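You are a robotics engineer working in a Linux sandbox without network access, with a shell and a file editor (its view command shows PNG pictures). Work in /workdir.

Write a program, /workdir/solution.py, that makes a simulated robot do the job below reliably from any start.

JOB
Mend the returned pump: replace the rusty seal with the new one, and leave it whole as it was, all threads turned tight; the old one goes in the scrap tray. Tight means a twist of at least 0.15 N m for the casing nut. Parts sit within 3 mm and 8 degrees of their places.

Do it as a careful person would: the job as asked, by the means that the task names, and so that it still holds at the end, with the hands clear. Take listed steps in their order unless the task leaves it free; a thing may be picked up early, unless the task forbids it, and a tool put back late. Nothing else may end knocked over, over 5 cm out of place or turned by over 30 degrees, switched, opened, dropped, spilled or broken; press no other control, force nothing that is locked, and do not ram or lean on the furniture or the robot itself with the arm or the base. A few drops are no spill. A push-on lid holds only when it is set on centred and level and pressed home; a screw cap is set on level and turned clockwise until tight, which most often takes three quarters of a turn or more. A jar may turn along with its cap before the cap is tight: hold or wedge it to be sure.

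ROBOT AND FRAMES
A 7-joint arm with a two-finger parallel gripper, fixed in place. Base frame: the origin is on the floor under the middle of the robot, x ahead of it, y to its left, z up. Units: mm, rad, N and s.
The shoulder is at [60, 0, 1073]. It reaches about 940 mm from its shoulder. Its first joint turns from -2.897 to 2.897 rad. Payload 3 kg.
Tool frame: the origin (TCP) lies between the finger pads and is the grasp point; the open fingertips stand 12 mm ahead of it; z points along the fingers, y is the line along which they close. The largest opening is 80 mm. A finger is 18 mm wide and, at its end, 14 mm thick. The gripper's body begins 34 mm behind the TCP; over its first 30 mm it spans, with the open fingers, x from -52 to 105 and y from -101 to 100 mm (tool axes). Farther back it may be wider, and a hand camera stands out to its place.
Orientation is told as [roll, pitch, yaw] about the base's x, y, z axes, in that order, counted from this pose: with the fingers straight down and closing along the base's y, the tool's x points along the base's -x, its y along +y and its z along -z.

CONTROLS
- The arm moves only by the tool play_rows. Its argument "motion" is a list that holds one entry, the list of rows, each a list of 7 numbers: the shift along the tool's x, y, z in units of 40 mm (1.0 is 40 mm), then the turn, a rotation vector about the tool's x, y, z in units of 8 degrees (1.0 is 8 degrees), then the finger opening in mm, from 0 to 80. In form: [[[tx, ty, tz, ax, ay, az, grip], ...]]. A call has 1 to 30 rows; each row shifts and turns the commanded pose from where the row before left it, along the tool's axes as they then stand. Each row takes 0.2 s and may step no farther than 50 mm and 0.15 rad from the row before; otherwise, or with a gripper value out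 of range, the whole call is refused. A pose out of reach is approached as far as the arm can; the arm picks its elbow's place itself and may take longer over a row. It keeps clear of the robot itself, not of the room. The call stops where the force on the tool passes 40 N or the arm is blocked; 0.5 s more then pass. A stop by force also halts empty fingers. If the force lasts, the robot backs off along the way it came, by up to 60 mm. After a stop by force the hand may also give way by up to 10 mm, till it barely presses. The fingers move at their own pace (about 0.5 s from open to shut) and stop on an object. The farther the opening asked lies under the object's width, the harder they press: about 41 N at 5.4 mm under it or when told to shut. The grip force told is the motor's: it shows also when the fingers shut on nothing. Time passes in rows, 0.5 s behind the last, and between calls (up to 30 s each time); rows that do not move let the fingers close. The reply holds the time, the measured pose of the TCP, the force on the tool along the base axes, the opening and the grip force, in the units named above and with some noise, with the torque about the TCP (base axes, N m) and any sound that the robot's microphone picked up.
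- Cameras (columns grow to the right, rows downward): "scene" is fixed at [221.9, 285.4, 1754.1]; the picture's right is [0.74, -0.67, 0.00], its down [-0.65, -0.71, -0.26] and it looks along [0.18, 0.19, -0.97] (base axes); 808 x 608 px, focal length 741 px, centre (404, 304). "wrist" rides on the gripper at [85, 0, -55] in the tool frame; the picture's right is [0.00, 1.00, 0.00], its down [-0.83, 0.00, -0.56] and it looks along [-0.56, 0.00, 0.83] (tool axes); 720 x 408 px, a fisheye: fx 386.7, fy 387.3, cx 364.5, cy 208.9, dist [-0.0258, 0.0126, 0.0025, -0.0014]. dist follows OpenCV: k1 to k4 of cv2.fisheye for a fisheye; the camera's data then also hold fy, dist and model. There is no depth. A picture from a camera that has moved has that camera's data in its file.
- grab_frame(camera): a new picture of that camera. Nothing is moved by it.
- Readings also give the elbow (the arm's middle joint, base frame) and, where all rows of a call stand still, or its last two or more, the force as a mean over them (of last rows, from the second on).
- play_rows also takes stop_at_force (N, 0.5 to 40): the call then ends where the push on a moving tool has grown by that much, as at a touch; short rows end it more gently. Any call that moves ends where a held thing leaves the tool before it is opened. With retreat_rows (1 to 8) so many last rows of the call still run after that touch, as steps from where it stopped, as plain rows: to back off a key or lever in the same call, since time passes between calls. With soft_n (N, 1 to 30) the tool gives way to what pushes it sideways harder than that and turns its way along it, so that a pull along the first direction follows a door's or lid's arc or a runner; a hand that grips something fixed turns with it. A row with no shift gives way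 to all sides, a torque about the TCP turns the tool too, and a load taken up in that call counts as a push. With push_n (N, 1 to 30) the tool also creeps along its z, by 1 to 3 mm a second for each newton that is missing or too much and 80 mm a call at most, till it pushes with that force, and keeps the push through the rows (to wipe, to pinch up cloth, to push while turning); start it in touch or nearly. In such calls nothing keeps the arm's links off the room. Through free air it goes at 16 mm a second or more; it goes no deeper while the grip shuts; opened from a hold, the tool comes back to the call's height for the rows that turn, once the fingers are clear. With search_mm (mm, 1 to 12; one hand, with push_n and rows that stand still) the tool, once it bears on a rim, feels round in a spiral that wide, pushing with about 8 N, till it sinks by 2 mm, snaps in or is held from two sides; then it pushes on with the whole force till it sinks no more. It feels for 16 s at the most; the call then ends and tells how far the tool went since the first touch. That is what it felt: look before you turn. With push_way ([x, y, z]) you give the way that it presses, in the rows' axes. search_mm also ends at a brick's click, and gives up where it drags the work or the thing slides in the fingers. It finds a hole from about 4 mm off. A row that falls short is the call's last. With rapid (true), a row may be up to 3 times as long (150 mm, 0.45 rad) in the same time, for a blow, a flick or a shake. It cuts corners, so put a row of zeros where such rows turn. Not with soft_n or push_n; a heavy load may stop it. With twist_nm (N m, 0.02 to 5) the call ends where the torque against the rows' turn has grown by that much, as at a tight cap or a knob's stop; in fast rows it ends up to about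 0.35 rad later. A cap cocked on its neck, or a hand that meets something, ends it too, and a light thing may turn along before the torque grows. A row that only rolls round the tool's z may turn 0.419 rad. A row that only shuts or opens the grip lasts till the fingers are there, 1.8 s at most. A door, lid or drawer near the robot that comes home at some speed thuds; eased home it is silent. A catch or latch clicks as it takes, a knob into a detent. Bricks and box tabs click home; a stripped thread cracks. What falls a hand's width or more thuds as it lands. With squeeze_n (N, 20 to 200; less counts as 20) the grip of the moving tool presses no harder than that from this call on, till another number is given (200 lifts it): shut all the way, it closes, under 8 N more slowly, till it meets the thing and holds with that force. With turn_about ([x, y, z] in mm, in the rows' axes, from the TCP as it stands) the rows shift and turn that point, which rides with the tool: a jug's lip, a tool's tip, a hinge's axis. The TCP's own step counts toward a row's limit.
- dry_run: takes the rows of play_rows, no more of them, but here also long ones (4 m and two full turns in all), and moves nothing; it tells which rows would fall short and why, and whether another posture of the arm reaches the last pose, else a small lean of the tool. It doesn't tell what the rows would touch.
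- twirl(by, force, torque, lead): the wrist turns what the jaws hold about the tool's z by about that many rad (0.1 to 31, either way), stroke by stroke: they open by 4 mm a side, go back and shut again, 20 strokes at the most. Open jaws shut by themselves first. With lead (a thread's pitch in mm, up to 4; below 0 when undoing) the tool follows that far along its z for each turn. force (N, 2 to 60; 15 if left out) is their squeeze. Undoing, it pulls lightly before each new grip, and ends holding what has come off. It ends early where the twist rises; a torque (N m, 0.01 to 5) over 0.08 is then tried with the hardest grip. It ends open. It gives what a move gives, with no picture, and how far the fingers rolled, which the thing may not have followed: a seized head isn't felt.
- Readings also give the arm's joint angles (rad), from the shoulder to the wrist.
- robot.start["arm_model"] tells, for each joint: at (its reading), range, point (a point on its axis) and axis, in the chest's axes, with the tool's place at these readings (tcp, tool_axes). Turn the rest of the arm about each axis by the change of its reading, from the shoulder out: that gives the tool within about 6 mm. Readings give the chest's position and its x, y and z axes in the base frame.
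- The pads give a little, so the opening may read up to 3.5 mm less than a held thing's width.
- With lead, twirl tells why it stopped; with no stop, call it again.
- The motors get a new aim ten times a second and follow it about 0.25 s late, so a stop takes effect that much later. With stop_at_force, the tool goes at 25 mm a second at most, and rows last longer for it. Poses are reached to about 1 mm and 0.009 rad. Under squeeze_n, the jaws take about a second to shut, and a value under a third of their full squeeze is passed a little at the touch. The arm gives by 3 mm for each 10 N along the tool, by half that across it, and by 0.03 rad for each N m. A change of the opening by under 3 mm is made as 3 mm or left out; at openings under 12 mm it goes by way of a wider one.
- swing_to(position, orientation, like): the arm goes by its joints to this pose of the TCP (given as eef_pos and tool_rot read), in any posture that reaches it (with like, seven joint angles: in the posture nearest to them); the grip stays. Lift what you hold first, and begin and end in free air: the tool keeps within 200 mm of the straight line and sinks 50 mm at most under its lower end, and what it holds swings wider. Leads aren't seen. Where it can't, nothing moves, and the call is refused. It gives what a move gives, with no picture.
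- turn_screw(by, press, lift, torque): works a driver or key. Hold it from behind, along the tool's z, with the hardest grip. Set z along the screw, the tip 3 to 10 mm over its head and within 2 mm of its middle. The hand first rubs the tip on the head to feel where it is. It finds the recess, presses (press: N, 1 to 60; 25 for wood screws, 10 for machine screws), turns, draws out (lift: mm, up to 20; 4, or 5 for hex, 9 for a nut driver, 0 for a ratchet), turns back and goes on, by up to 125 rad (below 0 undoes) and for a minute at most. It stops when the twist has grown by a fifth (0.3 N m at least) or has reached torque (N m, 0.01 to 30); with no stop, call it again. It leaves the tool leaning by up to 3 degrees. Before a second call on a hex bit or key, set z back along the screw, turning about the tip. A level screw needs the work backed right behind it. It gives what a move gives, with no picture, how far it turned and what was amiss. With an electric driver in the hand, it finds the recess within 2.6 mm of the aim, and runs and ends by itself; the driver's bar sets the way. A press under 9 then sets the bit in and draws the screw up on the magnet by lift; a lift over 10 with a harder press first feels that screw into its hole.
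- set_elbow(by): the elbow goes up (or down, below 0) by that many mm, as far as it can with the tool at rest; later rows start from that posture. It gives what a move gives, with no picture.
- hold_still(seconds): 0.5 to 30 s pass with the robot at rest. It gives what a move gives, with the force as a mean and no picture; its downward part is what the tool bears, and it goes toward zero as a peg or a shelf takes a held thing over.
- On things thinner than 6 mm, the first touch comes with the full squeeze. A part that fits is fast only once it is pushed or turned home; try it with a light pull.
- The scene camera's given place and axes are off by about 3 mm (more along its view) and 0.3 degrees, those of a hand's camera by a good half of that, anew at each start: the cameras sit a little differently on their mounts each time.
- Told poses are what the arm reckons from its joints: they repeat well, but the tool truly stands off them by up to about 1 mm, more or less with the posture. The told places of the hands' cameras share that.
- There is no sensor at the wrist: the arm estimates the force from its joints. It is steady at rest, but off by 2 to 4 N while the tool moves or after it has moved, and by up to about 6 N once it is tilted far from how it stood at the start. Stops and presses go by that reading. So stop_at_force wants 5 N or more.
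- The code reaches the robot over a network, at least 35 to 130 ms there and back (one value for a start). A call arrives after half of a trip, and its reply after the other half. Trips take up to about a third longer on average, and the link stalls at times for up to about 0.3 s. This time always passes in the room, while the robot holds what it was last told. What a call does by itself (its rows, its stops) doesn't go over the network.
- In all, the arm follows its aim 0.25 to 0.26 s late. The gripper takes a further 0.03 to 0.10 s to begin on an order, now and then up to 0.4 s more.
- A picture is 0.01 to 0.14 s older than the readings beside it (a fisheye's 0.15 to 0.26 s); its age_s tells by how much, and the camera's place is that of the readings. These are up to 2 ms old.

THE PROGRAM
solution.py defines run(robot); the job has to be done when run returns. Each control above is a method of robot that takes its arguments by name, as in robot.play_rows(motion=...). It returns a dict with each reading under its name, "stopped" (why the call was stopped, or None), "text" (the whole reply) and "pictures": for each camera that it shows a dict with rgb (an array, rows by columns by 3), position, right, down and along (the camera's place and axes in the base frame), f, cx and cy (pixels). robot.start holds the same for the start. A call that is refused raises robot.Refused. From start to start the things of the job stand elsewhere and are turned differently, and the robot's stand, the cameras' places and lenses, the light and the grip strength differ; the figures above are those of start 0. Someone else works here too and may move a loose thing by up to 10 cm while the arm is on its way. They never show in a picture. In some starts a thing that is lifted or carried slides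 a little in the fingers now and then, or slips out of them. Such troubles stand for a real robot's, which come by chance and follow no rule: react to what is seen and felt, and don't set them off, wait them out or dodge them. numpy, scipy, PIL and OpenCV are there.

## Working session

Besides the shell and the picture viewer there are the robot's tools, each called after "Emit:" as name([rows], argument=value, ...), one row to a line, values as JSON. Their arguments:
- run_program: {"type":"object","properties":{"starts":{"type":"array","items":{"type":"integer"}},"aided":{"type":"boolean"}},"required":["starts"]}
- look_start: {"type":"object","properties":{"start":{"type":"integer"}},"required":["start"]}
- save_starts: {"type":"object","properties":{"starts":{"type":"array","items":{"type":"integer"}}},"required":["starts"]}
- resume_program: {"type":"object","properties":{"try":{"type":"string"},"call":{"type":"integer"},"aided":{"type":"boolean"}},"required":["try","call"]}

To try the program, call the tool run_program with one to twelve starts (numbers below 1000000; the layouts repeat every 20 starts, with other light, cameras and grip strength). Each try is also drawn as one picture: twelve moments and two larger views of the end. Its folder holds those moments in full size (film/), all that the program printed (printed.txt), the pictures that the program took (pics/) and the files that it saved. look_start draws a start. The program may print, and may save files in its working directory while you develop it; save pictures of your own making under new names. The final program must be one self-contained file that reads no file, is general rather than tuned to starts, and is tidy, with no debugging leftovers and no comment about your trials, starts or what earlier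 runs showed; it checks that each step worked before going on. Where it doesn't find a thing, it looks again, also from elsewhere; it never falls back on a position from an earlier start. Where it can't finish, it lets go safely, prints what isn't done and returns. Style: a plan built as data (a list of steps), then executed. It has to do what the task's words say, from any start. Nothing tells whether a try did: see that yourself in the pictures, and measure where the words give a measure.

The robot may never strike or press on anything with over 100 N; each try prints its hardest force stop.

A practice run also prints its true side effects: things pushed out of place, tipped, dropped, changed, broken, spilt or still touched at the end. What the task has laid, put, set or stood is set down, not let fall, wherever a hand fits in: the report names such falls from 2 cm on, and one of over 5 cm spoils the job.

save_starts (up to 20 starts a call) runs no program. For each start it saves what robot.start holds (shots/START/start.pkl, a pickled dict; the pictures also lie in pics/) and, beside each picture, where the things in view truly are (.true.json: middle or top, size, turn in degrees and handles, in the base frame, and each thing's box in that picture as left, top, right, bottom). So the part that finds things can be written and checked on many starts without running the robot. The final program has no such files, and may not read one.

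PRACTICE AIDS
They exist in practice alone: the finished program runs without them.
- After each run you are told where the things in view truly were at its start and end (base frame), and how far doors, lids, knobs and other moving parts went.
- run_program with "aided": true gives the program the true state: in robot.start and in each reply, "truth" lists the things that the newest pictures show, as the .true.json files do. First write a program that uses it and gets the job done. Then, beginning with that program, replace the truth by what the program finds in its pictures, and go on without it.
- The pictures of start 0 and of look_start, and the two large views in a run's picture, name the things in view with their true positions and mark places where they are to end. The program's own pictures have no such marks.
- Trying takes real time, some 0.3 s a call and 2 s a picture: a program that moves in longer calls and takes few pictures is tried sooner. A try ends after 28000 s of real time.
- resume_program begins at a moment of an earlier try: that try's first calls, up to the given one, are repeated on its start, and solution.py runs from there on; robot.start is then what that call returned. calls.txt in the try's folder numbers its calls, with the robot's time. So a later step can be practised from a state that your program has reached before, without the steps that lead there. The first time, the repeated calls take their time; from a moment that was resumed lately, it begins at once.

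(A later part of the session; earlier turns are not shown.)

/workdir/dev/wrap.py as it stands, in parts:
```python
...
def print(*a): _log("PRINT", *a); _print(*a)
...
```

```bash
cd /workdir && cat dev/src/c_models.py dev/src/g_handle.py
```

```text
# ------------------------------------------------------------------- models

BRASS, BLUE, METAL, LIGHT = (0.7, 0.0, -0.7), (-0.4, -0.4, 0.8), (1.0, -0.7, 0.2), (0.35, 0.35, 0.35)
NOT_GREEN = (0.9, -1.1, 0.2)
STUD_CIRCLE, STUD_TIP, SHAFT_TIP = 48.0, 151.0, 124.0
STUD_WAYS = [heading(k * 2 * np.pi / 3) for k in range(3)]
PLATE_SIZE, PLATE_TOP = (124.0, 124.0), 6.0
COVER_EARS = 38.0
UPRIGHT, LYING, UPSIDE_DOWN = (0.0, 0.0), (np.pi / 2, np.pi / 3), (np.pi, 0.0)
PROPPED = ((0.7, 0.0), (np.pi - 0.5, 0.0))
ANY_WAY_UP = np.pi


def hole(radius, z, mix, **place):
    return Drum(radius, z, z, tuple(-value for value in mix), **place)


def raised(model, z, x=0.0, y=0.0):
    return [replace(drum, foot=drum.foot + z, top=drum.top + z, x=drum.x + x, y=drum.y + y) for drum in model]


def at_studs(model, z=0.0):
    return [drum for way in STUD_WAYS for drum in raised(model, z, *(STUD_CIRCLE * way[:2]))]


@dataclass(frozen=True)
class Kind:
    """A sort of part. Heights count from its foot."""
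    model: list
    colours: tuple          # the masks in which it is spotted, the telling one first
    area: tuple             # the least and most that it covers there, in mm^2
    seat: float             # the height of its foot over the bench when it is fitted
    holds: tuple            # heights and widths at which the pads can take it, the usual one first
    steady: float           # the tilt from which it still falls back on its foot
    rests: tuple = (UPRIGHT, LYING, UPSIDE_DOWN)    # the tilts and rolls at which it comes to rest

    @cached_property
    def points(self):
        return np.concatenate([drum.points for drum in self.model])

    @cached_property
    def core(self):
        """Points well inside the outline."""
        points = np.concatenate([drum.points for drum in self.model if drum.top > drum.foot])
        return 0.7 * points + 0.15 * self.height * UP

    @property
    def height(self):
        return self.points[:, 2].max()

    @property
    def radius(self):
        return np.linalg.norm(self.points[:, :2], axis=1).max()

    @property
    def grip(self):
        return self.holds[0][0] + PAD

    @property
    def width(self):
        return self.holds[0][1]

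    def resting(self, frame, spot):
        """The pose, turned as frame is, with the middle over a spot and the lowest point level with it."""
        middle = frame[:, 2] * self.height / 2
        return Pose(spot - at_height(middle, (self.points @ frame[2]).min()), frame)


def seal(top, bore):
    return [Drum(12.3, 0, 4, None, ANY, ANY), Drum(11.0, 4, 10.5), Drum(12.5, 10.7, 14, top, top, top, blunt=True),
            hole(bore, 14, top), hole(bore, 0, ANY)]


PAD = 8.0
NUT = Kind([Drum(7.0, 0, 3.5, None, None, ANY), Drum(11.1, 3.5, 13.8, BRASS, BRASS, BRASS),
            hole(3.6, 13.8, BRASS), hole(3.6, 0, BRASS)],
           ("brass",), (100, 800), seat=136, holds=((6, 22), (9, 22)), steady=0.45)
COVER = Kind([Drum(34.0, 0, 45.6, ANY, ANY, ANY), Drum(12.8, 46, 64.2, METAL), hole(9.0, 64.2, METAL),
              hole(31.0, 0, ANY), *at_studs([Drum(9.0, COVER_EARS, 46, ANY, ANY, ANY), hole(4.0, 46, LIGHT)])],
             ("other", "grey"), (300, 12000), seat=90, holds=((53, 26), (57, 26), (26, 68), (18, 68)), steady=0.45,
             rests=(UPRIGHT, LYING, UPSIDE_DOWN, (2.43, np.pi / 3), *product((2.68,), (-0.7, 0.0, 0.7))))
CLIP = Kind([Drum(8.9, 0, 11.3, ANY, ANY, ANY, blunt=True), hole(5.0, 0, LIGHT)],
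            ("silver",), (90, 700), seat=116, holds=((5.5, 18),), steady=0.6)
IMPELLER = Kind([Drum(27.9, 3.8, 4.8, BRASS, None, BRASS), Drum(21.0, 0, 8.3, ANY, None, ANY),
                 Drum(8.2, 8.3, 10.6, ANY), hole(5.4, 10.6, LIGHT), hole(5.4, 0, LIGHT)],
                ("brass",), (400, 3400), seat=105, holds=((5.5, 56),), steady=1.33,
                rests=tuple(product(np.linspace(0, np.pi, 11), (0.0,))))
OLD_SEAL = Kind(seal(ANY, 5.9), ("rust", "dull"), (60, 1000), seat=91, holds=((10.5, 25), (7, 25)),
                steady=ANY_WAY_UP, rests=(UPRIGHT, LYING))
NEW_SEAL = Kind(seal(BLUE, 5.2), ("blue", "dull"), (40, 1000), seat=91, holds=((5.5, 25), (7, 25)), steady=0.7)
STUD = [Drum(3.0, 137, STUD_TIP - 0.8, NOT_GREEN, NOT_GREEN, blunt=True)]
BODY = [Drum(37.0, 10, 90), Drum(30.1, 90, 93.3, METAL), hole(26.9, 93.6, METAL),
        Drum(4.8, 90, SHAFT_TIP - 2, None, ANY), *at_studs([Drum(2.9, 85, 137, None, ANY), *STUD])]
HOUSING = [Box((-57, -23, 30), (-35, 23, 72)), Drum(39.0, 0, 86),
           *at_studs([Drum(10.0, 80, 90), Drum(4.5, 90, STUD_TIP)])]
CRADLE = [Drum(49.0, 0, 24), *(Drum(4.5, 0, PLATE_TOP + 0.5, x=x, y=y) for x, y in product((-53.1, 53.1), repeat=2))]
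PLATE = [Box((-62, -62, 0), (62, 62, PLATE_TOP))]
PUMP_BULK = [Drum(36.0, 5, 136), *at_studs([Drum(9.0, 83, 150)])]


@dataclass(eq=False)
class Part:
    """A part and what is known of it. place is pump, hand, loose or lost.
    In the hand its pose counts from the hand's."""
    name: str
    kind: Kind
    place: str = "pump"
    stud: int = None
    pose: Pose = None

    @property
    def middle(self):
        return self.pose.carry(self.kind.height / 2 * UP)

    @property
    def top(self):
        return self.pose.carry(self.kind.points)[:, 2].max()

    def seat(self, pump):
        beside = 0.0 if self.stud is None else STUD_CIRCLE * STUD_WAYS[self.stud]
        return pump @ Pose(beside + self.kind.seat * UP)


def pumps_in(shot):
    """Poses at which three brass patches stand as the casing nuts do, the best first."""
    nuts = shot.blobs("brass", BENCH + NUT.seat + 10, *NUT.area)
    found = []
    for three in combinations(nuts, 3):
        miss = max(abs(apart(a, b) - STUD_CIRCLE * np.sqrt(3)) for a, b in combinations(three, 2))
        middle = np.mean(three, axis=0)
        around = np.array([[at_height(middle, BENCH) + 125 * heading(angle) for angle in np.arange(0, 6.2, 0.2)]])
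        if miss < 12 and 250 < apart(middle, SHOULDER) < 850 and shot.sample(shot.masks["bench"], around).mean() > 0.3:
            yaw = np.angle(sum(np.exp(3j * bearing(nut - middle)) for nut in three)) / 3
            found.append((miss, Pose(at_height(middle, BENCH), spin(yaw))))
    return [pose for _, pose in sorted(found, key=lambda entry: entry[0])]


TRAY_SIZE, TRAY_FLOOR, TRAY_RIM = (130.0, 100.0), 4.0, 28.0
TRAY_WALLS = [*(Box((x, -50, 0), (x + 4, 50, TRAY_RIM)) for x in (-65, 61)),
              *(Box((-65, y, 0), (65, y + 4, TRAY_RIM)) for y in (-50, 46))]


def tray_in(shot):
    """The pose of the red tray, if the picture shows the whole of it."""
    contours, _ = cv2.findContours(shot.masks["red"].astype(np.uint8), cv2.RETR_EXTERNAL, cv2.CHAIN_APPROX_NONE)
    for contour in sorted(contours, key=cv2.contourArea, reverse=True)[:3]:
        rim = np.array([shot.on_level(pixel, BENCH + 0.7 * TRAY_RIM)[:2] for pixel in cv2.convexHull(contour)[:, 0]])
        middle, sides, degrees = cv2.minAreaRect(rim.astype(np.float32))
        if np.all(np.abs(np.sort(sides)[::-1] - TRAY_SIZE - 5) < 20):
            return Pose(at_height(middle, BENCH), spin(np.radians(degrees + 90 * (sides[0] < sides[1]))))
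    return None


# ----------------------------------------------------------------- handling

class Handler(Lookout):
    """Takes loose parts and sets them down."""

    def grasp_for(self, part):
        """The hand pose and the width at which to take a loose part, or None if there is no room."""
        room, kind = self.room(without=part), part.kind
        first_yaw = part.pose.yaw if kind is COVER else self.stud_yaw(np.pi)
        for options, least, enough in ((grasps, 3.0, 18.0), (cramped_grasps, -1.0, 7.0)):
            rated = []
            for cost, hand, width in options(kind, part.pose, first_yaw):
                gap = room.gap_of_hand(hand, opening_for(width))
                if gap > least:
                    rated.append((cost - 18 * min(gap / enough, 1.0), hand, width))
            for _, hand, width in sorted(rated, key=lambda option: option[0]):
                if self.promising(hand):
                    return hand, width
        return None

    def shove_for(self, part):
        """The hand's pose, its opening and the shift with which a fingertip pushes a part into more room, or None."""
        room, points, radius = self.room(without=part), part.pose.carry(part.kind.points), part.kind.radius
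        if points[:, 2].min() > self.level + TRAY_RIM:
            return None
        from_low, from_high = (room.gaps_at(np.searchsorted(room.levels, z)) for z in (PLATE_TOP + 1, TRAY_RIM + 3))

        def ease(shift):
            cell = self.bench.cells(part.middle + shift)
            return (min(from_low[cell], radius + 20) + min(from_high[cell], radius + 50)
                    - 0.4 * max(apart(part.middle + shift, SHOULDER) - 640, 0.0))

        shifts = [length * heading(angle) for length, angle in product((15.0, 30.0, 50.0), YAWS)]
        for shift in sorted(shifts, key=ease, reverse=True):
            gaps = from_low[self.bench.cells(part.middle + np.linspace(0, 1, 8)[:, None] * shift)]
            if ease(shift) > ease(0.0) + 3 and gaps.min() > min(gaps[0], radius) - 3:
                for hand, opening in hands_behind(points, heading(bearing(shift)), self.level):
                    if (all(room.gap_of_hand(hand.shifted(share * shift), opening) > 0 for share in (0, 1, 0.5))
                            and self.promising(hand)):
                        return hand, opening, shift
        return None

    def promising(self, hand):
        return not any(alike(hand, other) for other in self.failed_hands) and self.arm.can_travel(hand, self.cruise)

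    def hover(self, hand, opening):
        """Bring the hand to just above a pose, with its jaws at an opening."""
        self.arm.jaws(min(opening, self.arm.opening))
        self.arm.travel(hand.shifted(60 * UP), self.cruise)
        self.arm.jaws(opening)

    def examine(self, part):
        """Measure a loose part from just above the place where it should be; tells whether it is there."""
        kind, shots = part.kind, [self.arm.look()]
        shots[0].in_front = self.things(without=part)
        pose, _ = best_placed(shots, kind.model, part.pose, disc(10, 0.7))
        pose, met = fit(shots, kind.model, pose, (2, 2, 0.3, 0, 0, 0.1 * (kind is COVER or pose.tilt > LEANING)))
        there = believable(shots, kind, pose, met)
        part.place, part.pose = ("loose", pose) if there else ("lost", part.pose)
        return there

    def measure_held(self, shot):
        """Check that the held part still sits in the hand as it was taken, and refine its place there."""
        part, hand = self.held, shot.hand
        model, taken, twist = part.kind.model, hand @ part.pose, 0.03 * (part.kind is COVER)
        pad = hand.carry(PAD * UP)
        tipped = [Pose(pad + frame @ (taken.p - pad), frame @ taken.R)
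                  for frame in (turn(hand.R[:, 1] * angle) for angle in np.arange(-0.24, 0.25, 0.04))]
        slid = best_of([shot], model, tipped, disc(7, 0.5, hand.R[:, 0], hand.axis))
        _, slid_met = fit([shot], model, slid, (1.5, 1, 1.5, 0, 0.05, twist), hand.R)
        pose, _ = best_placed([shot], model, taken, disc(1.5, 0.25, hand.R[:, 0], hand.R[:, 1]))
        pose, met = fit([shot], model, pose, (0.5, 0.5, 0.3, 0, 0.003, twist), hand.R, reaches=(2, 1.5, 1.5, 1.5))
        if met < max(0.15, 0.65 * slid_met):
            raise Trouble(f"the {part.name} has shifted in the fingers")
        part.pose = hand.inverse() @ pose
        shot.in_front = [(model, pose)]

    def take(self, part, pose, width):
        self.arm.grip(width)
        self.held, part.place, part.pose = part, "hand", self.arm.pose.inverse() @ pose

    def release(self, place):
        part, self.held = self.held, None
        part.place, part.pose = place, self.arm.pose @ part.pose
        self.arm.jaws(opening_for(self.arm.width + 1.0))

    def come_down(self, target, gaps):
        """Approach slowly from above, in stages."""
        for gap in gaps:
            if not self.arm.go(target.shifted(gap * UP), step=12.0 if gap > 5 else 3.0, stop_at_force=10):
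                if self.arm.pose.p[2] > target.p[2] + gap + 1.5:
                    raise Trouble("the hand touched something on its way down")

    def pick_up(self, part):
        """Take a loose part, or note it as lost if it is not in its place. If there is no room for that, make some."""
        for examined in (False, True):
            grasp = self.grasp_for(part)
            if grasp is None:
                self.make_room(part)
                return
            hand, width = grasp
            self.hover(hand, opening_for(width))
            if not examined and not self.examine(part):
                return
        part.place = "lost"
        self.failed_hands.append(hand)
        self.come_down(hand, (22, 7, 0))
        self.take(part, part.pose, width)
        self.failed_hands.clear()
        if not self.arm.go(self.arm.aim.shifted(25 * UP), step=12.0):
            raise Trouble(f"the {part.name} is caught")

    def make_room(self, part):
        """Move the cover if it is in the way of a part; else push the part itself toward the open."""
        cover = self.parts["cover"]
        if cover in self.placed("loose", part) and apart(cover.middle, part.middle) < 130:
            self.pick_up(cover)
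            if self.held is cover:
                self.park()
        else:
            self.shove(part)
        self.find_missing()

    def shove(self, part):
        plan, part.place = self.shove_for(part), "lost"
        if plan is None:
            self.failed_hands.clear()
            raise Trouble(f"there is no room for the hand at the {part.name}")
        hand, opening, shift = plan
        self.hover(hand, opening)
        self.failed_hands.append(hand)
        self.come_down(hand, (22, 7, 0))
        self.arm.go(hand.shifted(shift), step=3.0, stop_at_force=8)
        part.pose = part.pose.shifted(self.arm.pose.p - hand.p)
        self.arm.go(self.arm.aim.shifted(-3.0 * heading(bearing(shift))))
        self.arm.rise(self.cruise)

    def free_spots(self, part):
        """Places on the bench near the hand that leave room around a part and its neighbours, the best first."""
        kind, room, bench = part.kind, self.room(), self.bench
        from_pump, from_shoulder = bench.distances(self.pump.p), bench.distances(SHOULDER)
        lack = (np.maximum(kind.radius + 45 - room.gaps_at(0), 0) + np.maximum(kind.radius + 80 - room.from_edge, 0)
                + np.maximum(kind.radius + 140 - from_pump, 0) + np.maximum(abs(from_shoulder - 540) - 170, 0))
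        for other in self.placed("loose"):
            if COVER in (kind, other.kind):
                lack += np.maximum(150 - bench.distances(other.middle), 0)
        cost = bench.distances(self.arm.aim.p) + 0.3 * from_pump + 8 * lack
        cost[bench.inside(self.tray, TRAY_SIZE)] = np.inf
        spots = bench.points[::5, ::5].reshape(-1, 3)[cost[::5, ::5].argsort(axis=None)[:300]]
        return [at_height(spot, self.level) for spot in spots]

    def landing_at(self, spots):
        """The hand's pose for putting the held part on the first spot that has room, and the fall that is left.
        A part that comes to lie on its side is laid so that the next grasp can set it upright."""
        part, room, opening = self.held, self.room(), opening_for(self.arm.width + 1.0)

        def roomy(hand, width):
            return all(room.gap_of_hand(hand @ Pose(np.zeros(3), spin(roll)), opening_for(width)) > 12
                       for roll in (-0.3, 0.3))

        for _, rest, fall in landings(part.kind, part.pose):
            lying = rest @ part.pose
            next_grasps = grasps(part.kind, lying) if lying.tilt > part.kind.steady else []
            next_grasps = [(hand, width) for cost, hand, width in next_grasps if cost < next_grasps[0][0] + 20]
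            for spot in spots:
                frames = [Pose(spot, spin(hand_yaw(self.arm.aim) + yaw)) for yaw in YAWS]
                gaps = np.array([room.gap_of_hand(frame @ rest, opening) for frame in frames])
                for k in np.argsort(np.minimum(YAWS, 2 * np.pi - YAWS) - np.minimum(gaps, 22)):
                    if (gaps[k] > 8
                            and (not next_grasps or any(roomy(frames[k] @ hand, width) for hand, width in next_grasps))
                            and self.arm.can_travel(frames[k] @ rest, self.cruise)):
                        return frames[k] @ rest, fall
        raise Trouble(f"there is no room to put the {part.name} down")

    def set_down(self, spots):
        arm, part = self.arm, self.held
        hand, fall = self.landing_at(spots)
        arm.travel(hand.shifted(40 * UP), self.cruise)
        self.come_down(hand, (14,))
        for _ in range(4):
            before = arm.pose.p[2]
            arm.go(hand.shifted(-4 * UP * (fall < 0.5)), step=1.3, stop_at_force=6)
            if arm.pose.p[2] < hand.p[2] + 1.5 or arm.pose.p[2] > before - 0.6:
                break
        self.release("loose")
        if part.pose.tilt < 0.1 and hand.tilt > np.pi - 0.1 and fall < 2.0:
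            part.pose = Pose(self.floor_at(part.pose.p), spin(part.pose.yaw))
        else:
            part.place = "lost"
        arm.reach(arm.aim.shifted((part.kind.height + 25) * UP), within=8.0)

    def park(self):
        self.set_down(self.free_spots(self.held))
```

```bash
cd /workdir && cat dev/src/f_look.py dev/src/e_arm.py
```

```text
# ------------------------------------------------------------------ looking

SEEN = 0.33


class Lookout:
    """What is known of the bench, and the ways to learn it."""

    def __init__(self, robot):
        self.robot, self.arm = robot, Arm(robot)
        self.pump = self.cradle = self.tray = self.bench = self.held = None
        self.failed_hands = []
        self.parts = {part.name: part for part in [
            *(Part(f"nut {k + 1}", NUT, stud=k) for k in range(3)),
            Part("cover", COVER), Part("clip", CLIP), Part("impeller", IMPELLER),
            Part("rusty seal", OLD_SEAL), Part("new seal", NEW_SEAL, "lost")]}

    @property
    def level(self):
        return self.pump.p[2]

    @property
    def cruise(self):
        """The height at which the hand and what it holds pass over everything. A lost part may lie on the pump."""
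        tops = [part.top for part in self.placed("loose")]
        tops += [BENCH + STUD_TIP + 1.5 * part.kind.radius for part in self.placed("lost")]
        return max([BENCH + STUD_TIP + 4, *tops]) + (80 if self.held is not None and self.held.kind is COVER else 45)

    def placed(self, place, without=None):
        return [part for part in self.parts.values() if part.place == place and part is not without]

    def pump_model(self, without=None):
        model = list(BODY)
        for part in self.placed("pump", without):
            model += raised(part.kind.model, part.kind.seat, *part.seat(Pose(np.zeros(3))).p[:2])
        return model

    def things(self, without=None):
        """The models and poses of all that is known to stand on the bench."""
        loose = [(part.kind.model, part.pose) for part in self.placed("loose", without)]
        return [(self.pump_model() + HOUSING, self.pump), (CRADLE, self.cradle), (TRAY_WALLS, self.tray), *loose]

    def room(self, without=None):
        return Room(self.bench, self.level, [(PLATE, self.cradle), *self.things(without)])

    def floor_at(self, spot):
        """The point under a spot on which a loose part rests."""
        on_plate, in_tray = over(self.cradle, np.add(PLATE_SIZE, 8), spot), over(self.tray, TRAY_SIZE, spot)
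        decks = [drum.top for drum in self.pump_model() if drum.radius > max(apart(spot, self.pump.p), 20)]
        return at_height(spot, self.level + max(PLATE_TOP * on_plate, TRAY_FLOOR * in_tray, *decks))

    def stud_yaw(self, offset):
        """Of the hand's yaws that stand at an offset to a stud, the easiest for the wrist."""
        return min((self.pump.yaw + bearing(way) + offset for way in STUD_WAYS),
                   key=lambda yaw: wrist_strain(self.pump.p, yaw + 0.5))

    def overlook(self, point, yaw, height=OVERLOOK):
        for hand in viewings(at_height(point, BENCH), yaw, height):
            if self.arm.can_travel(hand, height):
                self.arm.travel(hand, height)
                break
        return self.arm.look()

    def fitted_pump(self, shot, reach, step):
        turned = [Pose(self.pump.p, spin(yaw) @ self.pump.R) for yaw in np.linspace(-0.4, 0.4, 41)]
        pose = best_of([shot], self.pump_model(), turned, disc(reach, step))
        return fit([shot], self.pump_model(), pose, (1.5, 1.5, 0, 0, 0, 0.03), reaches=(6, 4, 3, 2, 1.5, 1.5))

    def measure_pump(self, shot):
        """Correct the pose of the pump, which can turn in its cradle.
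        If it is far off, find the pump again and have the step start over."""
        pose, met = self.fitted_pump(shot, 4.0, 1.0)
        if met < 0.25:
            pose, met = self.fitted_pump(self.overlook(self.pump.p, bearing(self.pump.p - SHOULDER)), 110.0, 2.5)
            self.pump = pose if met > SEEN else self.pump
            raise Trouble("the pump is not as it was")
        self.pump = pose

    def view_pump(self, yaw):
        self.arm.travel(hand_pose(at_height(self.pump.p, self.cruise), yaw), self.cruise)
        return self.arm.look()

    def height_on_pump(self, part, shot):
        """How far over its seat a part sits on its shaft or stud, or None if it is not there."""
        seat, model = part.seat(self.pump), part.kind.model
        shot.in_front = [(self.pump_model(without=part), self.pump)]
        level, _ = best_placed([shot], model, seat, np.arange(-1, 36, 0.3)[:, None] * UP)
        for play in ((0.3, 0.3, 1.0, 0, 0, 0), (1.0, 1.0, 1.0, 0.15, 0.15, 0)):
            pose, met = fit([shot], model, level, play)
            if pose.p[2] > seat.p[2] - 2 and believable([shot], part.kind, pose, met):
                return pose.p[2] - seat.p[2]
        return None

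    def sight_pump(self):
        """Candidates for the pump from one picture after another."""
        yield from pumps_in(Shot(self.robot.start["pictures"]["scene"]))
        for sweep in (0.0, 0.6, 1.1, -0.6):
            yield from pumps_in(self.overlook(SHOULDER + 480 * heading(sweep), sweep, BENCH + 450))
            yield from pumps_in(self.arm.look("scene"))

    def survey(self):
        """Find the pump, set the hand's camera right on it, map the bench and find the tray and the new seal."""
        for sighting in self.sight_pump():
            ahead = bearing(sighting.p - SHOULDER)
            far = [self.overlook(sighting.p, ahead)]
            near = [pose for pose in pumps_in(far[0]) if apart(pose.p, sighting.p) < 60]
            if near:
                break
        else:
            raise Missing("the pump is nowhere to be seen")
        far += [self.overlook(near[0].p + 110 * heading(ahead + way), ahead + yaw)
                for way, yaw in ((1.6, -1.4), (3.1, 0.0), (-1.6, 1.6))]
        close = []
        for yaw, aside, height in ((2.9, 0, 210), (1.5, 60, 225), (1.5, -60, 225), (0.0, 0, 210), (-1.5, 0, 210)):
            point = at_height(near[0].p, BENCH + height) + aside * heading(ahead + yaw + np.pi / 2)
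            self.arm.travel(hand_pose(point, ahead + yaw), BENCH + 200)
            close.append(self.arm.look())
        model = self.pump_model()
        pose, _ = best_placed(close, model, near[0], disc(6, 1))
        pose, met = fit(close + far, model, pose, (3, 3, 2, 0, 0, 0.05), mount=self.arm.mount,
                        reaches=(9, 7, 5, 4, 3, 2, 1.5, 1.5, 1.5))
        if met < 0.35:
            raise Trouble("the pump's outline does not fit the pictures")
        self.pump = self.cradle = square_to_plate(pose, far)
        self.bench = BenchMap(pose.p)
        for shot in far + [Shot(self.robot.start["pictures"]["scene"])]:
            self.bench.add(shot)
        self.find_tray(far)
        self.bench.bare |= self.bench.inside(self.tray, np.add(TRAY_SIZE, 30))
        self.find(self.parts["new seal"], far)

    def lookouts(self, near, shots=()):
        """Pictures of the bench, from near a point at first and then from all around the pump."""
        yield from shots
        if near is not None:
            for yaw in (0.0, 1.5):
                yield self.overlook(near, bearing(near - SHOULDER) + yaw)
        ahead = bearing(self.pump.p - SHOULDER)
        for way, yaw in ((1.6, 0.0), (3.1, 1.5), (-1.6, 0.0), (-1.6, -1.3), (0.0, 1.5), (1.6, 1.5)):
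            point = self.pump.p + (190 if way else 120) * heading(ahead + way)
            yield self.overlook(point, bearing(point - SHOULDER) + yaw)
            yield self.arm.look("scene")

    def find_tray(self, shots=()):
        for shot in self.lookouts(None if self.tray is None else self.tray.p, shots):
            tray = tray_in(shot)
            if tray is not None and apart(tray.p, self.pump.p) < 480:
                self.tray = tray
                return shot
        raise Missing("the scrap tray is nowhere to be seen")

    def find(self, part, shots=()):
        """Search for a part on its seat, where it was last, all over the bench, and on and around the pump."""
        last, part.place = None if part.pose is None else part.middle, "lost"
        if last is not None and last[2] > self.level + 80:
            if self.height_on_pump(part, self.view_pump(self.stud_yaw(np.pi))) is not None:
                part.place = "pump"
                return
        tried = []
        for spot in self.suspects(part, last, shots):
            room = self.room()
            if room.from_edge[self.bench.cells(spot)] > 3 and all(apart(spot, other) > 10 for other in tried):
                tried.append(spot)
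                if self.identify(part, spot, room):
                    return
        raise Missing(f"the {part.name} is nowhere to be seen")

    def find_missing(self):
        for part in self.placed("lost"):
            self.find(part)

    def suspects(self, part, last, shots):
        """Spots at which a part may lie, the likelier ones first."""
        kind = part.kind
        if last is not None and (last[2] < self.level + kind.height + 20 or apart(last, self.pump.p) < 30):
            yield last
        for count, shot in enumerate(self.lookouts(last, shots)):
            shot.in_front = []
            self.bench.add(shot)
            for colour in kind.colours:
                shot.in_front = self.things() + [(PLATE, self.cradle)] * (colour in ("other", "dull"))
                spots = shot.blobs(colour, self.level + 0.6 * kind.height, *kind.area)
                yield from sorted(spots, key=lambda spot: apart(spot, self.pump.p if last is None else last))
            if count == 1 and last is not None:
                yield self.pump.p
        yield from (self.pump.carry(68 * heading(angle)) for angle in YAWS)

    def overlaps(self, kind, pose):
        """Whether a part at this pose would lie inside something else."""
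        inside = np.zeros(len(kind.core), bool)
        for model, other in self.things():
            points = (other.inverse() @ pose).carry(kind.core)
            inside |= hidden(model, points + 0.01, points)
        return inside.mean() > 0.3

    def close_views(self, spot, room):
        """Two pictures of a spot, from as near as there is room and from different sides."""
        arm, shots, into_pump, inward = self.arm, [], self.pump.inverse(), heading(bearing(SHOULDER - spot))
        yaws = sorted(YAWS, key=lambda yaw: wrist_strain(spot, yaw))
        for lift, pull_in, yaw in product((65, 110, 160, 210), (0, 40, 80, 120), yaws):
            hand = hand_pose(spot + lift * UP + pull_in * inward, yaw)
            ray = hand.inverse().carry(spot) - EYE
            screened = hidden(PUMP_BULK, into_pump.carry(hand.carry(EYE)), into_pump.carry(spot))
            if (ray @ SIGHT > 0.9 * np.linalg.norm(ray) and (not screened or apart(spot, self.pump.p) < 40)
                    and all(abs(nearest_angle(yaw - hand_yaw(shot.hand), 0.0)) > 1.0 for shot in shots)
                    and room.gap_of_hand(hand, 80.0) > 8 and arm.can_travel(hand, self.cruise)):
                arm.travel(at_least(hand, self.cruise), self.cruise)
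                arm.jaws(80.0)
                if not arm.go(hand, stop_at_force=10):
                    arm.rise(arm.pose.p[2] + 20)
                shots.append(arm.look())
                shots[-1].in_front = self.things()
                if len(shots) == 2:
                    break
        return shots

    def identify(self, part, spot, room):
        """Look whether a part lies near a spot, and which way up."""
        kind, perched = part.kind, apart(spot, self.pump.p) < 40
        floor = self.floor_at(self.pump.p if perched else spot)
        shots = self.close_views(floor + kind.height * UP, room)
        at_an_edge = abs(room.gaps_at(0)[self.bench.cells(spot)]) < kind.radius + 5
        pose, met = lying_pose(shots, kind, floor, kind.rests + (PROPPED if at_an_edge else ()), perched)
        telling = any(shot.sample(shot.masks[kind.colours[0]], pose.carry(kind.points)[None]).mean() > 0.04
                      for shot in shots)
        if not (telling or kind is COVER) or not believable(shots, kind, pose, met) or self.overlaps(kind, pose):
            return False
        part.place, part.pose = "loose", pose
        return True


def square_to_plate(pump, shots):
    """The pump's pose, turned by whole studs so that its axes are those of its base plate."""
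    def bench_in_corners(pose):
        corners = pose.carry([[(x, y, PLATE_TOP) for x, y in product((-58, -50, 50, 58), repeat=2)]])
        return sum(np.sum(shot.sample(shot.masks["bench"], corners) & shot.shows(corners)) for shot in shots)
    return min((Pose(pump.p, spin(bearing(way)) @ pump.R) for way in STUD_WAYS), key=bench_in_corners)


def believable(shots, kind, pose, met):
    """Whether a fitted outline is met well enough and filled with the part's colour in every picture.
    The cover's colour tells nothing, as it is much like the bench's."""
    points = pose.carry(kind.core)
    for shot in [] if kind is COVER else shots:
        shown = points[shot.shows(points)][None]
        if shown.size > 30 and sum(shot.sample(shot.masks[colour], shown).mean() for colour in kind.colours) < 0.35:
            return False
    return met > (0.7 * SEEN if "brass" in kind.colours else SEEN)


def lying_pose(shots, kind, spot, rests, perched):
    """Of the ways in which a part can rest near a spot, the one that the pictures show, and the share of edges met.
    A perched part may rest on anything, and so at any height."""
    step = float(np.clip(kind.radius / 8, 1.2, 3.5 if perched else 2.5))
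    shifts = disc(40.0 if perched or kind is COVER else 16.0, step)
    if perched and kind.radius > 20:
        shifts = np.concatenate([shifts + lift * UP for lift in np.arange(-0.45, 0.7, 0.11) * kind.radius])
    soft, found = [shot.softened(1.1 * step) for shot in shots], []
    for tilt, roll in rests:
        yaws = YAWS if np.sin(tilt) > 0.01 else YAWS[:8] if kind is COVER else YAWS[:1]
        poses = [kind.resting(spin(yaw) @ turn(tilt * Y) @ spin(roll), spot) for yaw in yaws]
        guesses = [best_placed(soft, kind.model, pose, shifts, every=int(step)) for pose in poses]
        play = (3, 3, 3, 0.15, 0.15, 0.15) if perched or (tilt and kind.radius > 20) else (3, 3, 1, 0.05, 0.05, 0.15)
        for pose, _ in sorted(guesses, key=lambda guess: -guess[1])[:3]:
            pose, met = fit(shots, kind.model, pose, play, reaches=(7, 5, 4, 3, 2, 1.5, 1.5, 1.5))
            found.append((best_placed(shots, kind.model, pose)[1], pose, met))
    _, pose, met = max(found, key=lambda entry: entry[0])
    return Pose(pose.p, spin(pose.yaw)) if pose.tilt < 0.06 else pose, met


# ---------------------------------------------------------------------- arm

SHIFT_UNIT, TURN_UNIT = 40.0, np.radians(8.0)
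SHUT, CLEAR_OF_SHAFT = 0.0, 12.0
FULL_SQUEEZE, GIVE = 5.4, 0.3
OVERLOOK = BENCH + 330


class Arm:
    """Moves, grips and pictures. aim is the commanded pose, from which all rows count."""

    def __init__(self, robot):
        self.robot, self.state = robot, robot.start
        self.opening = float(np.clip(robot.start["grip_width"], 0.0, 80.0))
        self.least_width = None
        self.aim, self.mount = self.pose, np.zeros(6)

    @property
    def pose(self):
        return Pose(np.array(self.state["eef_pos"], float),
                    Rotation.from_euler("xyz", self.state["tool_rot"]).as_matrix() @ FINGERS_DOWN)

    @property
    def wrist(self):
        return self.state["joint angles"][6]

    @property
    def wound(self):
        """Whether the upper arm has twisted so far that its joints may soon be at their ends."""
        first, _, third = self.state["joint angles"][:3]
        twist = max(abs(first - bearing(self.pose.p - SHOULDER)), abs(third))
        return twist > (1.3 if self.least_width is None else 1.9)

    @property
    def width(self):
        return self.state["grip_width"]

    @property
    def lifting_force(self):
        return self.state["force"][2]

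    def call(self, control, **arguments):
        """Run a control; tells whether it ran to its end."""
        self.state = getattr(self.robot, control)(**arguments)
        if self.state["stopped"] or control in ("twirl", "swing_to") or "push_n" in arguments:
            self.aim = self.pose
        if self.least_width is not None and self.width < self.least_width:
            self.least_width, self.aim = None, self.pose
            raise Trouble("the part slipped out of the fingers")
        return not self.state["stopped"]

    def play(self, rows, **options):
        for first in range(0, len(rows), 30):
            some = np.array(rows[first:first + 30], float)
            for row in some:
                self.aim = self.aim @ Pose(row[:3] * SHIFT_UNIT, turn(row[3:6] * TURN_UNIT))
            self.opening = some[-1, 6]
            if not self.call("play_rows", motion=[some.tolist()], **options):
                return False
        return True

    def way(self, start, target, step=45.0):
        """Poses along a straight line; the hand turns the way that the wrist's range allows."""
        shift = target.p - start.p
        sweep = nearest_angle(bearing(target.p - SHOULDER) - bearing(self.aim.p - SHOULDER), 0.0)
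        yaw = nearest_angle(hand_yaw(target) - hand_yaw(start), 0.0)
        if abs(yaw) > 0.3:
            yaw = nearest_angle(yaw, self.wrist + sweep - WRIST_MIDDLE)
        lean = turn_of(start.R.T @ spin(-yaw) @ target.R)
        count = int(max(np.linalg.norm(shift) / step, np.hypot(yaw, 1.2 * np.linalg.norm(lean)) / 0.13)) + 1
        return [Pose(start.p + shift * share, spin(yaw * share) @ start.R @ turn(lean * share))
                for share in np.arange(1, count + 1) / count]

    def rows_along(self, poses):
        moves = [before.inverse() @ after for before, after in zip([self.aim, *poses], poses)]
        return [[*(move.p / SHIFT_UNIT), *(turn_of(move.R) / TURN_UNIT), self.opening] for move in moves]

    def rows_to(self, target, step=45.0):
        return self.rows_along(self.way(self.aim, target, step))

    def go(self, target, step=45.0, **options):
        """A move through free air, where the measured pose also tells something about the aim."""
        free = self.play(self.rows_to(target, step), **options)
        shift, twist = self.pose.p - self.aim.p, turn_of(self.pose.R @ self.aim.R.T)
        share = 1.0 if np.linalg.norm(shift) > 2.5 or np.linalg.norm(twist) > 0.02 else 0.3
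        self.aim = Pose(self.aim.p + share * shift, turn(share * twist) @ self.aim.R)
        return free

    def reach(self, target, within=2.5, step=45.0, **options):
        """Go to a pose, and correct what is left over."""
        for _ in range(3):
            free = self.go(target, step, **options)
            miss = np.linalg.norm(self.pose.p - target.p)
            if free and miss < within:
                return
        if not free or miss > 4.0:
            raise Trouble("the hand did not get to its place")

    def rise(self, z):
        if self.pose.p[2] < z - 5:
            self.reach(Pose(at_height(self.aim.p, z), self.aim.R), within=20.0)

    def is_over(self, target):
        return apart(self.pose.p, target.p) < 8 and np.linalg.norm(turn_of(self.pose.R.T @ target.R)) < 0.1

    def route(self, target, height):
        """The stops on the way up to a safe height, which a leaning hand raises, across, and down to the target,
        each with how nearly it has to be met. If the straight way is out of reach, the hand turns nearer to the robot.
        """
        stops = []
        if not self.is_over(target):
            height += 150 * max(np.pi - min(self.aim.tilt, target.tilt) - 0.6, 0.0)
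            risen, above = at_least(self.aim, height), at_least(target, height)
            if self.pose.p[2] < height - 5:
                stops.append((risen, 20.0))
            if any(too_far(hand) for hand in self.way(risen, above)[1:-2]):
                nearer = at_height(SHOULDER, above.p[2]) + 520 * heading(bearing(target.p - SHOULDER))
                stops += [(Pose(nearer, risen.R), 20.0), (Pose(nearer, above.R), 20.0)]
            if target.p[2] < height - 5:
                stops.append((above, 8.0))
        return [*stops, (target, 2.5)]

    def can_travel(self, target, height):
        poses = [self.aim]
        for stop, _ in self.route(target, height):
            poses += [*self.way(poses[-1], stop)[3:-1:4], stop]
        rows = np.array(self.rows_along(poses[1:])[:30], float)
        verdict = self.robot.dry_run(motion=[rows.tolist()])["text"]
        return "would fall short" not in verdict or self.wound and "another posture of the arm reaches" in verdict

    def travel(self, target, height):
        if self.wound and not self.is_over(target):
            self.unwind(target)
        for stop, within in self.route(target, height):
            self.reach(stop, within)

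    def unwind(self, target):
        """High over the bench, swing to a plain posture that faces the target."""
        ahead = bearing(target.p - SHOULDER)
        self.rise(OVERLOOK)
        with suppress(self.robot.Refused):
            self.call("swing_to", position=(at_height(SHOULDER, OVERLOOK) + 550 * heading(ahead)).tolist(),
                      orientation=Rotation.from_matrix(target.R @ FINGERS_DOWN).as_euler("xyz").tolist(),
                      like=[ahead, 0.2, 0.0, 1.8, 0.0, 1.5, nearest_angle(ahead - hand_yaw(target), WRIST_MIDDLE)])

    def nudge(self, down, step=2.0, **options):
        """Shift the commanded pose straight down, whatever load the arm is under."""
        count = int(abs(down) / step) + 1
        shift = self.aim.R.T @ UP * -down / count / SHIFT_UNIT
        return self.play([[*shift, 0, 0, 0, self.opening]] * count, **options)

    def still(self, opening):
        return [[0, 0, 0, 0, 0, 0, opening]]

    def roll(self, angle, opening, rate=0.41):
        count = int(abs(angle) / rate) + 1
        return [[0, 0, 0, 0, 0, angle / count / TURN_UNIT, opening]] * count

    def jaws(self, opening):
        self.least_width = None
        if opening != self.opening:
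            self.play(self.still(opening))

    def grip(self, width):
        """Close the jaws on a part of this width; from now on its loss is noticed.
        Jaws that lose it stop short of the shaft and the studs, by which they would lift the whole pump."""
        self.jaws(CLEAR_OF_SHAFT if width > CLEAR_OF_SHAFT + FULL_SQUEEZE else SHUT)
        if not width - 4.5 < self.width < width + 2.0:
            raise Trouble(f"the jaws shut to {self.width:.1f} mm instead of {width:.0f} mm")
        self.least_width = max(self.width - 5.0, (self.width + self.opening) / 2)

    def look(self, camera="wrist"):
        self.call("hold_still", seconds=0.5)
        picture = self.robot.grab_frame(camera=camera)["pictures"][camera]
        return Shot(picture, self.mount, self.pose, self.width) if camera == "wrist" else Shot(picture)
```

```bash
cd /workdir && cat dev/util.py | head -80; cat dev/build.py; python3 - <<'E'
import json,glob
fs=sorted(glob.glob('runs/048_start1817/pics/*.json'))
print(fs[:3]); print(open(fs[5]).read()[:600])
L=open('runs/048_start1817/calls.txt').read().splitlines()
g=[l for l in L if 'grab' in l]
print(len(g))
fs=[f for f in fs if 'true' not in f]
for i,f in enumerate(fs[2:130]):
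    d=json.load(open(f))
    print(f.split('/')[-1][:9],g[i].split(' s')[0],[round(x) for x in d['position']],end=' | ' if i%2==0 else '\n')
E
```

```text
import pickle, glob, sys, os
def load_src(names):
    g={'__name__':'sol'}
    import types
    m=types.ModuleType('sol'); sys.modules['sol']=m
    src=''.join(open(f).read() for f in sorted(glob.glob('/workdir/dev/src/*.py')) if os.path.basename(f)[0] in names)
    exec(compile(src,'sol','exec'), m.__dict__)
    return m
import numpy as np, cv2
def shot(S, f, mount=np.zeros(6)):
    d=pickle.load(open(f,'rb'))
    wrist=d['pic'].get('model')=='fisheye'
    s=S.Shot(d['pic'], mount, S.Pose(d['p'],d['R']) if wrist else None, d.get('grip',80)); s.truth=d.get('truth'); s.name=f
    return s
def overlay(S, s, items, zoom=3, pad=15, box=None):
    L=[S.Outline(s,m,p) for m,p in items]
    px=np.concatenate([l.pixels for l in L])
    if box is None:
        lo=np.maximum(px.min(0)-pad,0).astype(int); hi=np.minimum(px.max(0)+pad,s.rgb.shape[1::-1]).astype(int)
    else: lo,hi=np.array(box[:2]),np.array(box[2:])
    im=s.picture['rgb'][lo[1]:hi[1],lo[0]:hi[0],::-1]
    if zoom>20: zoom=zoom/max(im.shape[:2])
    im=cv2.resize(im,None,fx=zoom,fy=zoom,interpolation=cv2.INTER_CUBIC)
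    for q in px:
        x,y=(q-lo+0.5)*zoom-0.5; cv2.circle(im,(int(round(x*8)),int(round(y*8))),7,(255,0,255),-1,cv2.LINE_AA,3)
    return im
def sheet(ims, cols, out, labels=None):
    h=max(i.shape[0] for i in ims); w=max(i.shape[1] for i in ims); rows=(len(ims)+cols-1)//cols
    W=np.zeros((rows*h,cols*w,3),np.uint8)
    for k,i in enumerate(ims):
        W[k//cols*h:k//cols*h+i.shape[0],k%cols*w:k%cols*w+i.shape[1]]=i
        if labels: cv2.putText(W,labels[k],(k%cols*w+4,k//cols*h+14),0,0.45,(255,255,255),1)
    cv2.imwrite(out,W)
def tr(truth,name): return [t for t in truth if t['name']==name]
def dims(S, cases, model, reach=3):
    """cases: list of (shot,pose). prints radial / height corrections for each edge of the model"""
    from dataclasses import replace
    groups={}
    for i,d in enumerate(model):
        for e in ('rim','sides','base'):
            if getattr(d,e) is not None: groups.setdefault((d.radius,d.foot,d.top,e,round(np.hypot(d.x,d.y))),[]).append(i)
    for (r,f,t,e,off),idx in groups.items():
        m=_unseen(model)
        for i in idx: m[i]=replace(m[i],**{e:getattr(model[i],e)})
        A=[];B=[];W=[]
        for s,p in cases:
            try: l=S.Outline(s,m,p)
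            except ValueError: continue
            if not len(l.points): continue
            mis,w=l.seek(reach)
            C=np.array([[model[i].x,model[i].y,0] for i in idx]); d=l.points[:,None]-C; d[...,2]=0
            k=np.abs(np.linalg.norm(d,axis=2)-r).argmin(1); out=d[np.arange(len(k)),k]/r
            J=[np.sum((s.project(p.carry(l.points+0.01*v))-l.pixels)*l.normals,1)/0.01 for v in (out,S.UP)]
            A.append(np.array(J).T);B.append(mis);W.append(w)
        if not A: continue
        A,B,W=map(np.concatenate,(A,B,W)); x=np.zeros(2)
        for tol in (3,1.5,1,1,1):
            w=W/(1+((B-A@x)/tol)**2); x=np.linalg.solve(A.T@(w[:,None]*A)+np.eye(2)*1,A.T@(w*B))
        res=B-A@x
        print(f'  r={r} z={f}..{t} off={off} {e:5s} n={len(B)} dr={x[0]:+.2f} dz={x[1]:+.2f} w={W.mean():.2f} in1px={np.mean(W*(np.abs(res)<1))/W.mean():.2f} mad={np.median(np.abs(res)):.2f}')
def true_pose(S,t,yaw=None):
    return S.Pose(np.array([*t['centre'][:2],t['foot_top_z'][0]],float), S.spin(np.radians(t['yaw']+90)))
def run_shots(S, run, pick=None):
    """shots of a run, keyed by harness call number"""
    meta=pickle.load(open(f'/workdir/runs/{run}/meta.pkl','rb'))
    files=[f for f in sorted(glob.glob(f'/workdir/runs/{run}/pics/*.png'), key=lambda f:int(os.path.basename(f).split('_')[0])) if not os.path.basename(f).startswith('000')]
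    files=files[len(files)-len(meta['shots']):] if len(files)>=len(meta['shots']) else files
    out={}
    for d,f in zip(meta['shots'],files):
        if pick is not None and d['n'] not in pick: continue
        pic=dict(d['meta'],rgb=cv2.imread(f)[...,::-1].copy())
        s=S.Shot(pic,d['mount'],S.Pose(d['p'],d['R']),d['grip']) if d['camera']=='wrist' else S.Shot(pic)
        s.d=d; s.file=f; s.n=d['n']; s.truth=d['truth']; out[d['n']]=s
    return out, meta

def _unseen(model):
    from dataclasses import replace
    return [replace(d, rim=None, sides=None, base=None) for d in model]

def raw_shots(S, run, pick=None, mount=np.zeros(6)):
"""build.py [final | last=N | resume=runs/X@call | extra=file]"""
import sys, glob, pickle, base64, zlib, ast
o=dict(a.split('=') if '=' in a else (a,1) for a in sys.argv[1:])
src=''.join(open(f).read() for f in sorted(glob.glob('/workdir/dev/src/*.py')))
if 'final' not in o:
    res=None
    if 'resume' in o:
        d,n=o['resume'].split('@'); st=pickle.load(open(f'/workdir/{d}/meta.pkl','rb'))['states']
        res=base64.b64encode(zlib.compress(pickle.dumps((int(n),st[int(n)])))).decode()
    src+=open('/workdir/dev/wrap.py').read()+f"\nRESUME={res!r}\nLAST={o.get('last')}\nSLIPS={o.get('slips',0)}\nNEAR={o.get('near',0)}\nONLY={o.get('only')!r}\n"
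    if 'extra' in o: src+=open(o['extra']).read()
ast.parse(src); open('/workdir/solution.py','w').write(src); print(len(src.split('\n')),'lines')
['runs/048_start1817/pics/000_scene.json', 'runs/048_start1817/pics/000_wrist.json', 'runs/048_start1817/pics/004_wrist.json']
{"position": [540.0, 304.5, 1161.1], "right": [-0.6929, -0.721, 0.0009], "down": [-0.7202, 0.6923, 0.0436], "along": [-0.0321, 0.0296, -0.999], "f": 386.7, "cx": 364.5, "cy": 208.9, "fy": 387.3, "dist": [-0.0258, 0.0126, 0.0025, -0.0014], "model": "fisheye", "age_s": 0.197}
368
004_wrist 4 3.4 [446, 378, 1160] | 009_wrist 8 7.3 [358, 482, 1161]
013_wrist 12 11.2 [359, 310, 1161] | 018_wrist 16 15.4 [540, 304, 1161]
022_wrist 19 19.6 [525, 440, 1005] | 025_wrist 22 23.5 [463, 294, 1021]
029_wrist 25 25.7 [554, 372, 1020] | 033_wrist 28 29.8 [392, 336, 1004]
036_wrist 31 33.8 [388, 452, 1004] | 046_wrist 38 48.9 [333, 360, 873]
054_wrist 44 60.2 [237, 398, 873] | 060_wrist 49 67.0 [307, 510, 1160]
066_wrist 54 76.6 [308, 404, 874] | 073_wrist 60 87.6 [368, 464, 873]
078_wrist 64 96.6 [388, 452, 995] | 1003_wris 96 182.2 [284, 471, 924]
1009_wris 125 263.9 [200, 470, 924] | 1016_wris 130 268.4 [164, 498, 916]
1023_wris 136 279.5 [268, 483, 924] | 1029_wris 142 290.0 [183, 482, 924]
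1034_wris 146 296.3 [220, 538, 1160] | 1040_wris 178 379.5 [333, 477, 930]
1046_wris 191 393.7 [360, 322, 930] | 1051_wris 194 397.2 [242, 551, 1160]
1056_wris 213 422.2 [394, 342, 930] | 1062_wris 232 446.4 [320, 385, 930]
1068_wris 244 460.5 [454, 313, 1038] | 1074_wris 247 462.4 [526, 356, 1038]
1080_wris 258 474.4 [307, 510, 1161] | 1085_wris 278 501.1 [296, 469, 924]
1091_wris 281 505.0 [211, 468, 924] | 1098_wris 301 531.8 [163, 498, 915]
1105_wris 307 542.0 [268, 484, 924] | 1111_wris 313 552.5 [183, 483, 924]
1118_wris 320 561.7 [152, 514, 915] | 1131_wris 332 574.4 [393, 336, 993]
1190_wris 357 605.4 [269, 485, 924] | 1196_wris 363 611.0 [184, 485, 924]
119_wrist 375 624.0 [388, 451, 995] | 1201_wris 394 646.5 [222, 540, 1161]
1206_wris 400 652.2 [332, 477, 931] | 1213_wris 412 665.2 [358, 322, 930]
1218_wris 438 691.4 [244, 552, 1161] | 1223_wris 441 695.3 [395, 344, 930]
1229_wris 447 701.1 [322, 385, 930] | 1235_wris 459 714.5 [453, 312, 1037]
1241_wris 464 720.1 [526, 355, 1037] | 1246_wris 470 732.1 [306, 510, 1161]
1251_wris 476 743.6 [298, 471, 923] | 1257_wris 480 761.1 [214, 471, 924]
1264_wris 486 770.1 [502, 434, 929] | 1270_wris 508 806.7 [332, 433, 929]
1272_scen 514 818.2 [-646, 418, 1603] | 1278_wris 521 836.1 [241, 474, 923]
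1284_wris 544 869.6 [282, 548, 924] | 1290_wris 550 881.1 [605, 279, 928]
1296_wris 555 897.0 [686, 301, 928] | 1302_wris 560 907.4 [329, 362, 924]
1308_wris 566 918.8 [473, 424, 924] | 1314_wris 572 944.2 [380, 258, 924]
1321_wris 578 956.4 [463, 280, 924] | 1326_wris 583 973.9 [327, 254, 1160]
1331_wris 588 984.0 [296, 441, 924] | 1337_wris 594 995.4 [211, 440, 922]
1339_scen 600 1015.6 [-646, 418, 1603] | 1344_wris 606 1021.9 [568, 252, 1161]
1349_wris 612 1054.3 [284, 474, 924] | 1355_wris 617 1066.8 [199, 473, 924]
1359_wris 623 1078.3 [393, 337, 995] | 1365_wris 630 1096.1 [166, 497, 916]
1372_wris 642 1109.1 [268, 485, 923] | 1378_wris 700 1179.9 [184, 484, 923]
1383_wris 706 1191.3 [221, 539, 1160] | 1388_wris 711 1205.1 [332, 477, 930]
1394_wris 716 1215.6 [339, 330, 929] | 1399_wris 722 1229.8 [244, 553, 1160]
1405_wris 727 1243.6 [394, 343, 930] | 1411_wris 732 1254.2 [320, 385, 930]
1417_wris 738 1265.5 [453, 312, 1038] | 1423_wris 744 1283.0 [526, 355, 1038]
1428_wris 750 1289.4 [306, 509, 1160] | 1433_wris 755 1319.6 [298, 472, 924]
1439_wris 760 1330.2 [214, 471, 924] | 1446_wris 766 1341.7 [166, 497, 915]
1453_wris 770 1355.1 [268, 485, 924] | 1459_wris 776 1361.5 [184, 484, 924]
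1465_wris 783 1375.1 [222, 540, 1160] | 1470_wris 789 1386.5 [334, 477, 930]
1476_wris 794 1399.3 [340, 331, 930] | 1481_wris 799 1410.9 [242, 552, 1161]
1486_wris 805 1425.5 [393, 343, 930] | 1492_wris 810 1441.7 [321, 384, 930]
1498_wris 815 1452.3 [453, 312, 1037] | 1504_wris 821 1463.5 [526, 354, 1038]
1509_wris 827 1479.5 [307, 510, 1161] | 1514_wris 833 1485.9 [333, 344, 930]
1520_wris 838 1516.7 [310, 426, 930] | 1522_scen 843 1527.3 [-646, 418, 1603]
1528_wris 849 1538.8 [240, 474, 924] | 1534_wris 855 1561.2 [281, 548, 924]
1540_wris 861 1575.7 [550, 210, 923] | 1546_wris 863 1586.5 [631, 233, 923]
154_wrist 869 1599.7 [475, 315, 1007] | 1552_wris 875 1611.2 [605, 279, 928]
1558_wris 881 1633.1 [686, 302, 927] | 1564_wris 887 1644.4 [627, 234, 928]
1570_wris 893 1669.3 [566, 293, 928] | 1576_wris 899 1682.8 [317, 380, 924]
1583_wris 905 1706.0 [475, 424, 924] | 1589_wris 911 1717.5 [382, 257, 924]
1595_wris 916 1733.3 [464, 280, 923] | 159_wrist 921 1743.2 [292, 390, 1161]
1600_wris 927 1754.6 [327, 254, 1161] | 1605_wris 929 1765.2 [294, 442, 924]
1611_wris 934 1771.6 [210, 441, 924] | 1613_scen 939 1783.8 [-646, 418, 1603]
1618_wris 945 1795.4 [568, 251, 1161] | 1623_wris 952 1811.1 [284, 474, 924]
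1629_wris 959 1824.1 [199, 473, 924] | 1635_wris 965 1835.7 [565, 321, 929]
1641_wris 970 1848.9 [461, 251, 930] | 1643_scen 975 1860.5 [-646, 418, 1603]
1649_wris 981 1873.1 [695, 260, 924] | 1655_wris 986 1888.8 [634, 320, 924]
1660_wris 991 1899.5 [571, 272, 1160] | 1662_scen 997 1910.7 [-646, 418, 1603]
1666_wris 1003 1927.4 [550, 468, 1160] | 166_wrist 1009 1933.7 [324, 335, 873]
```

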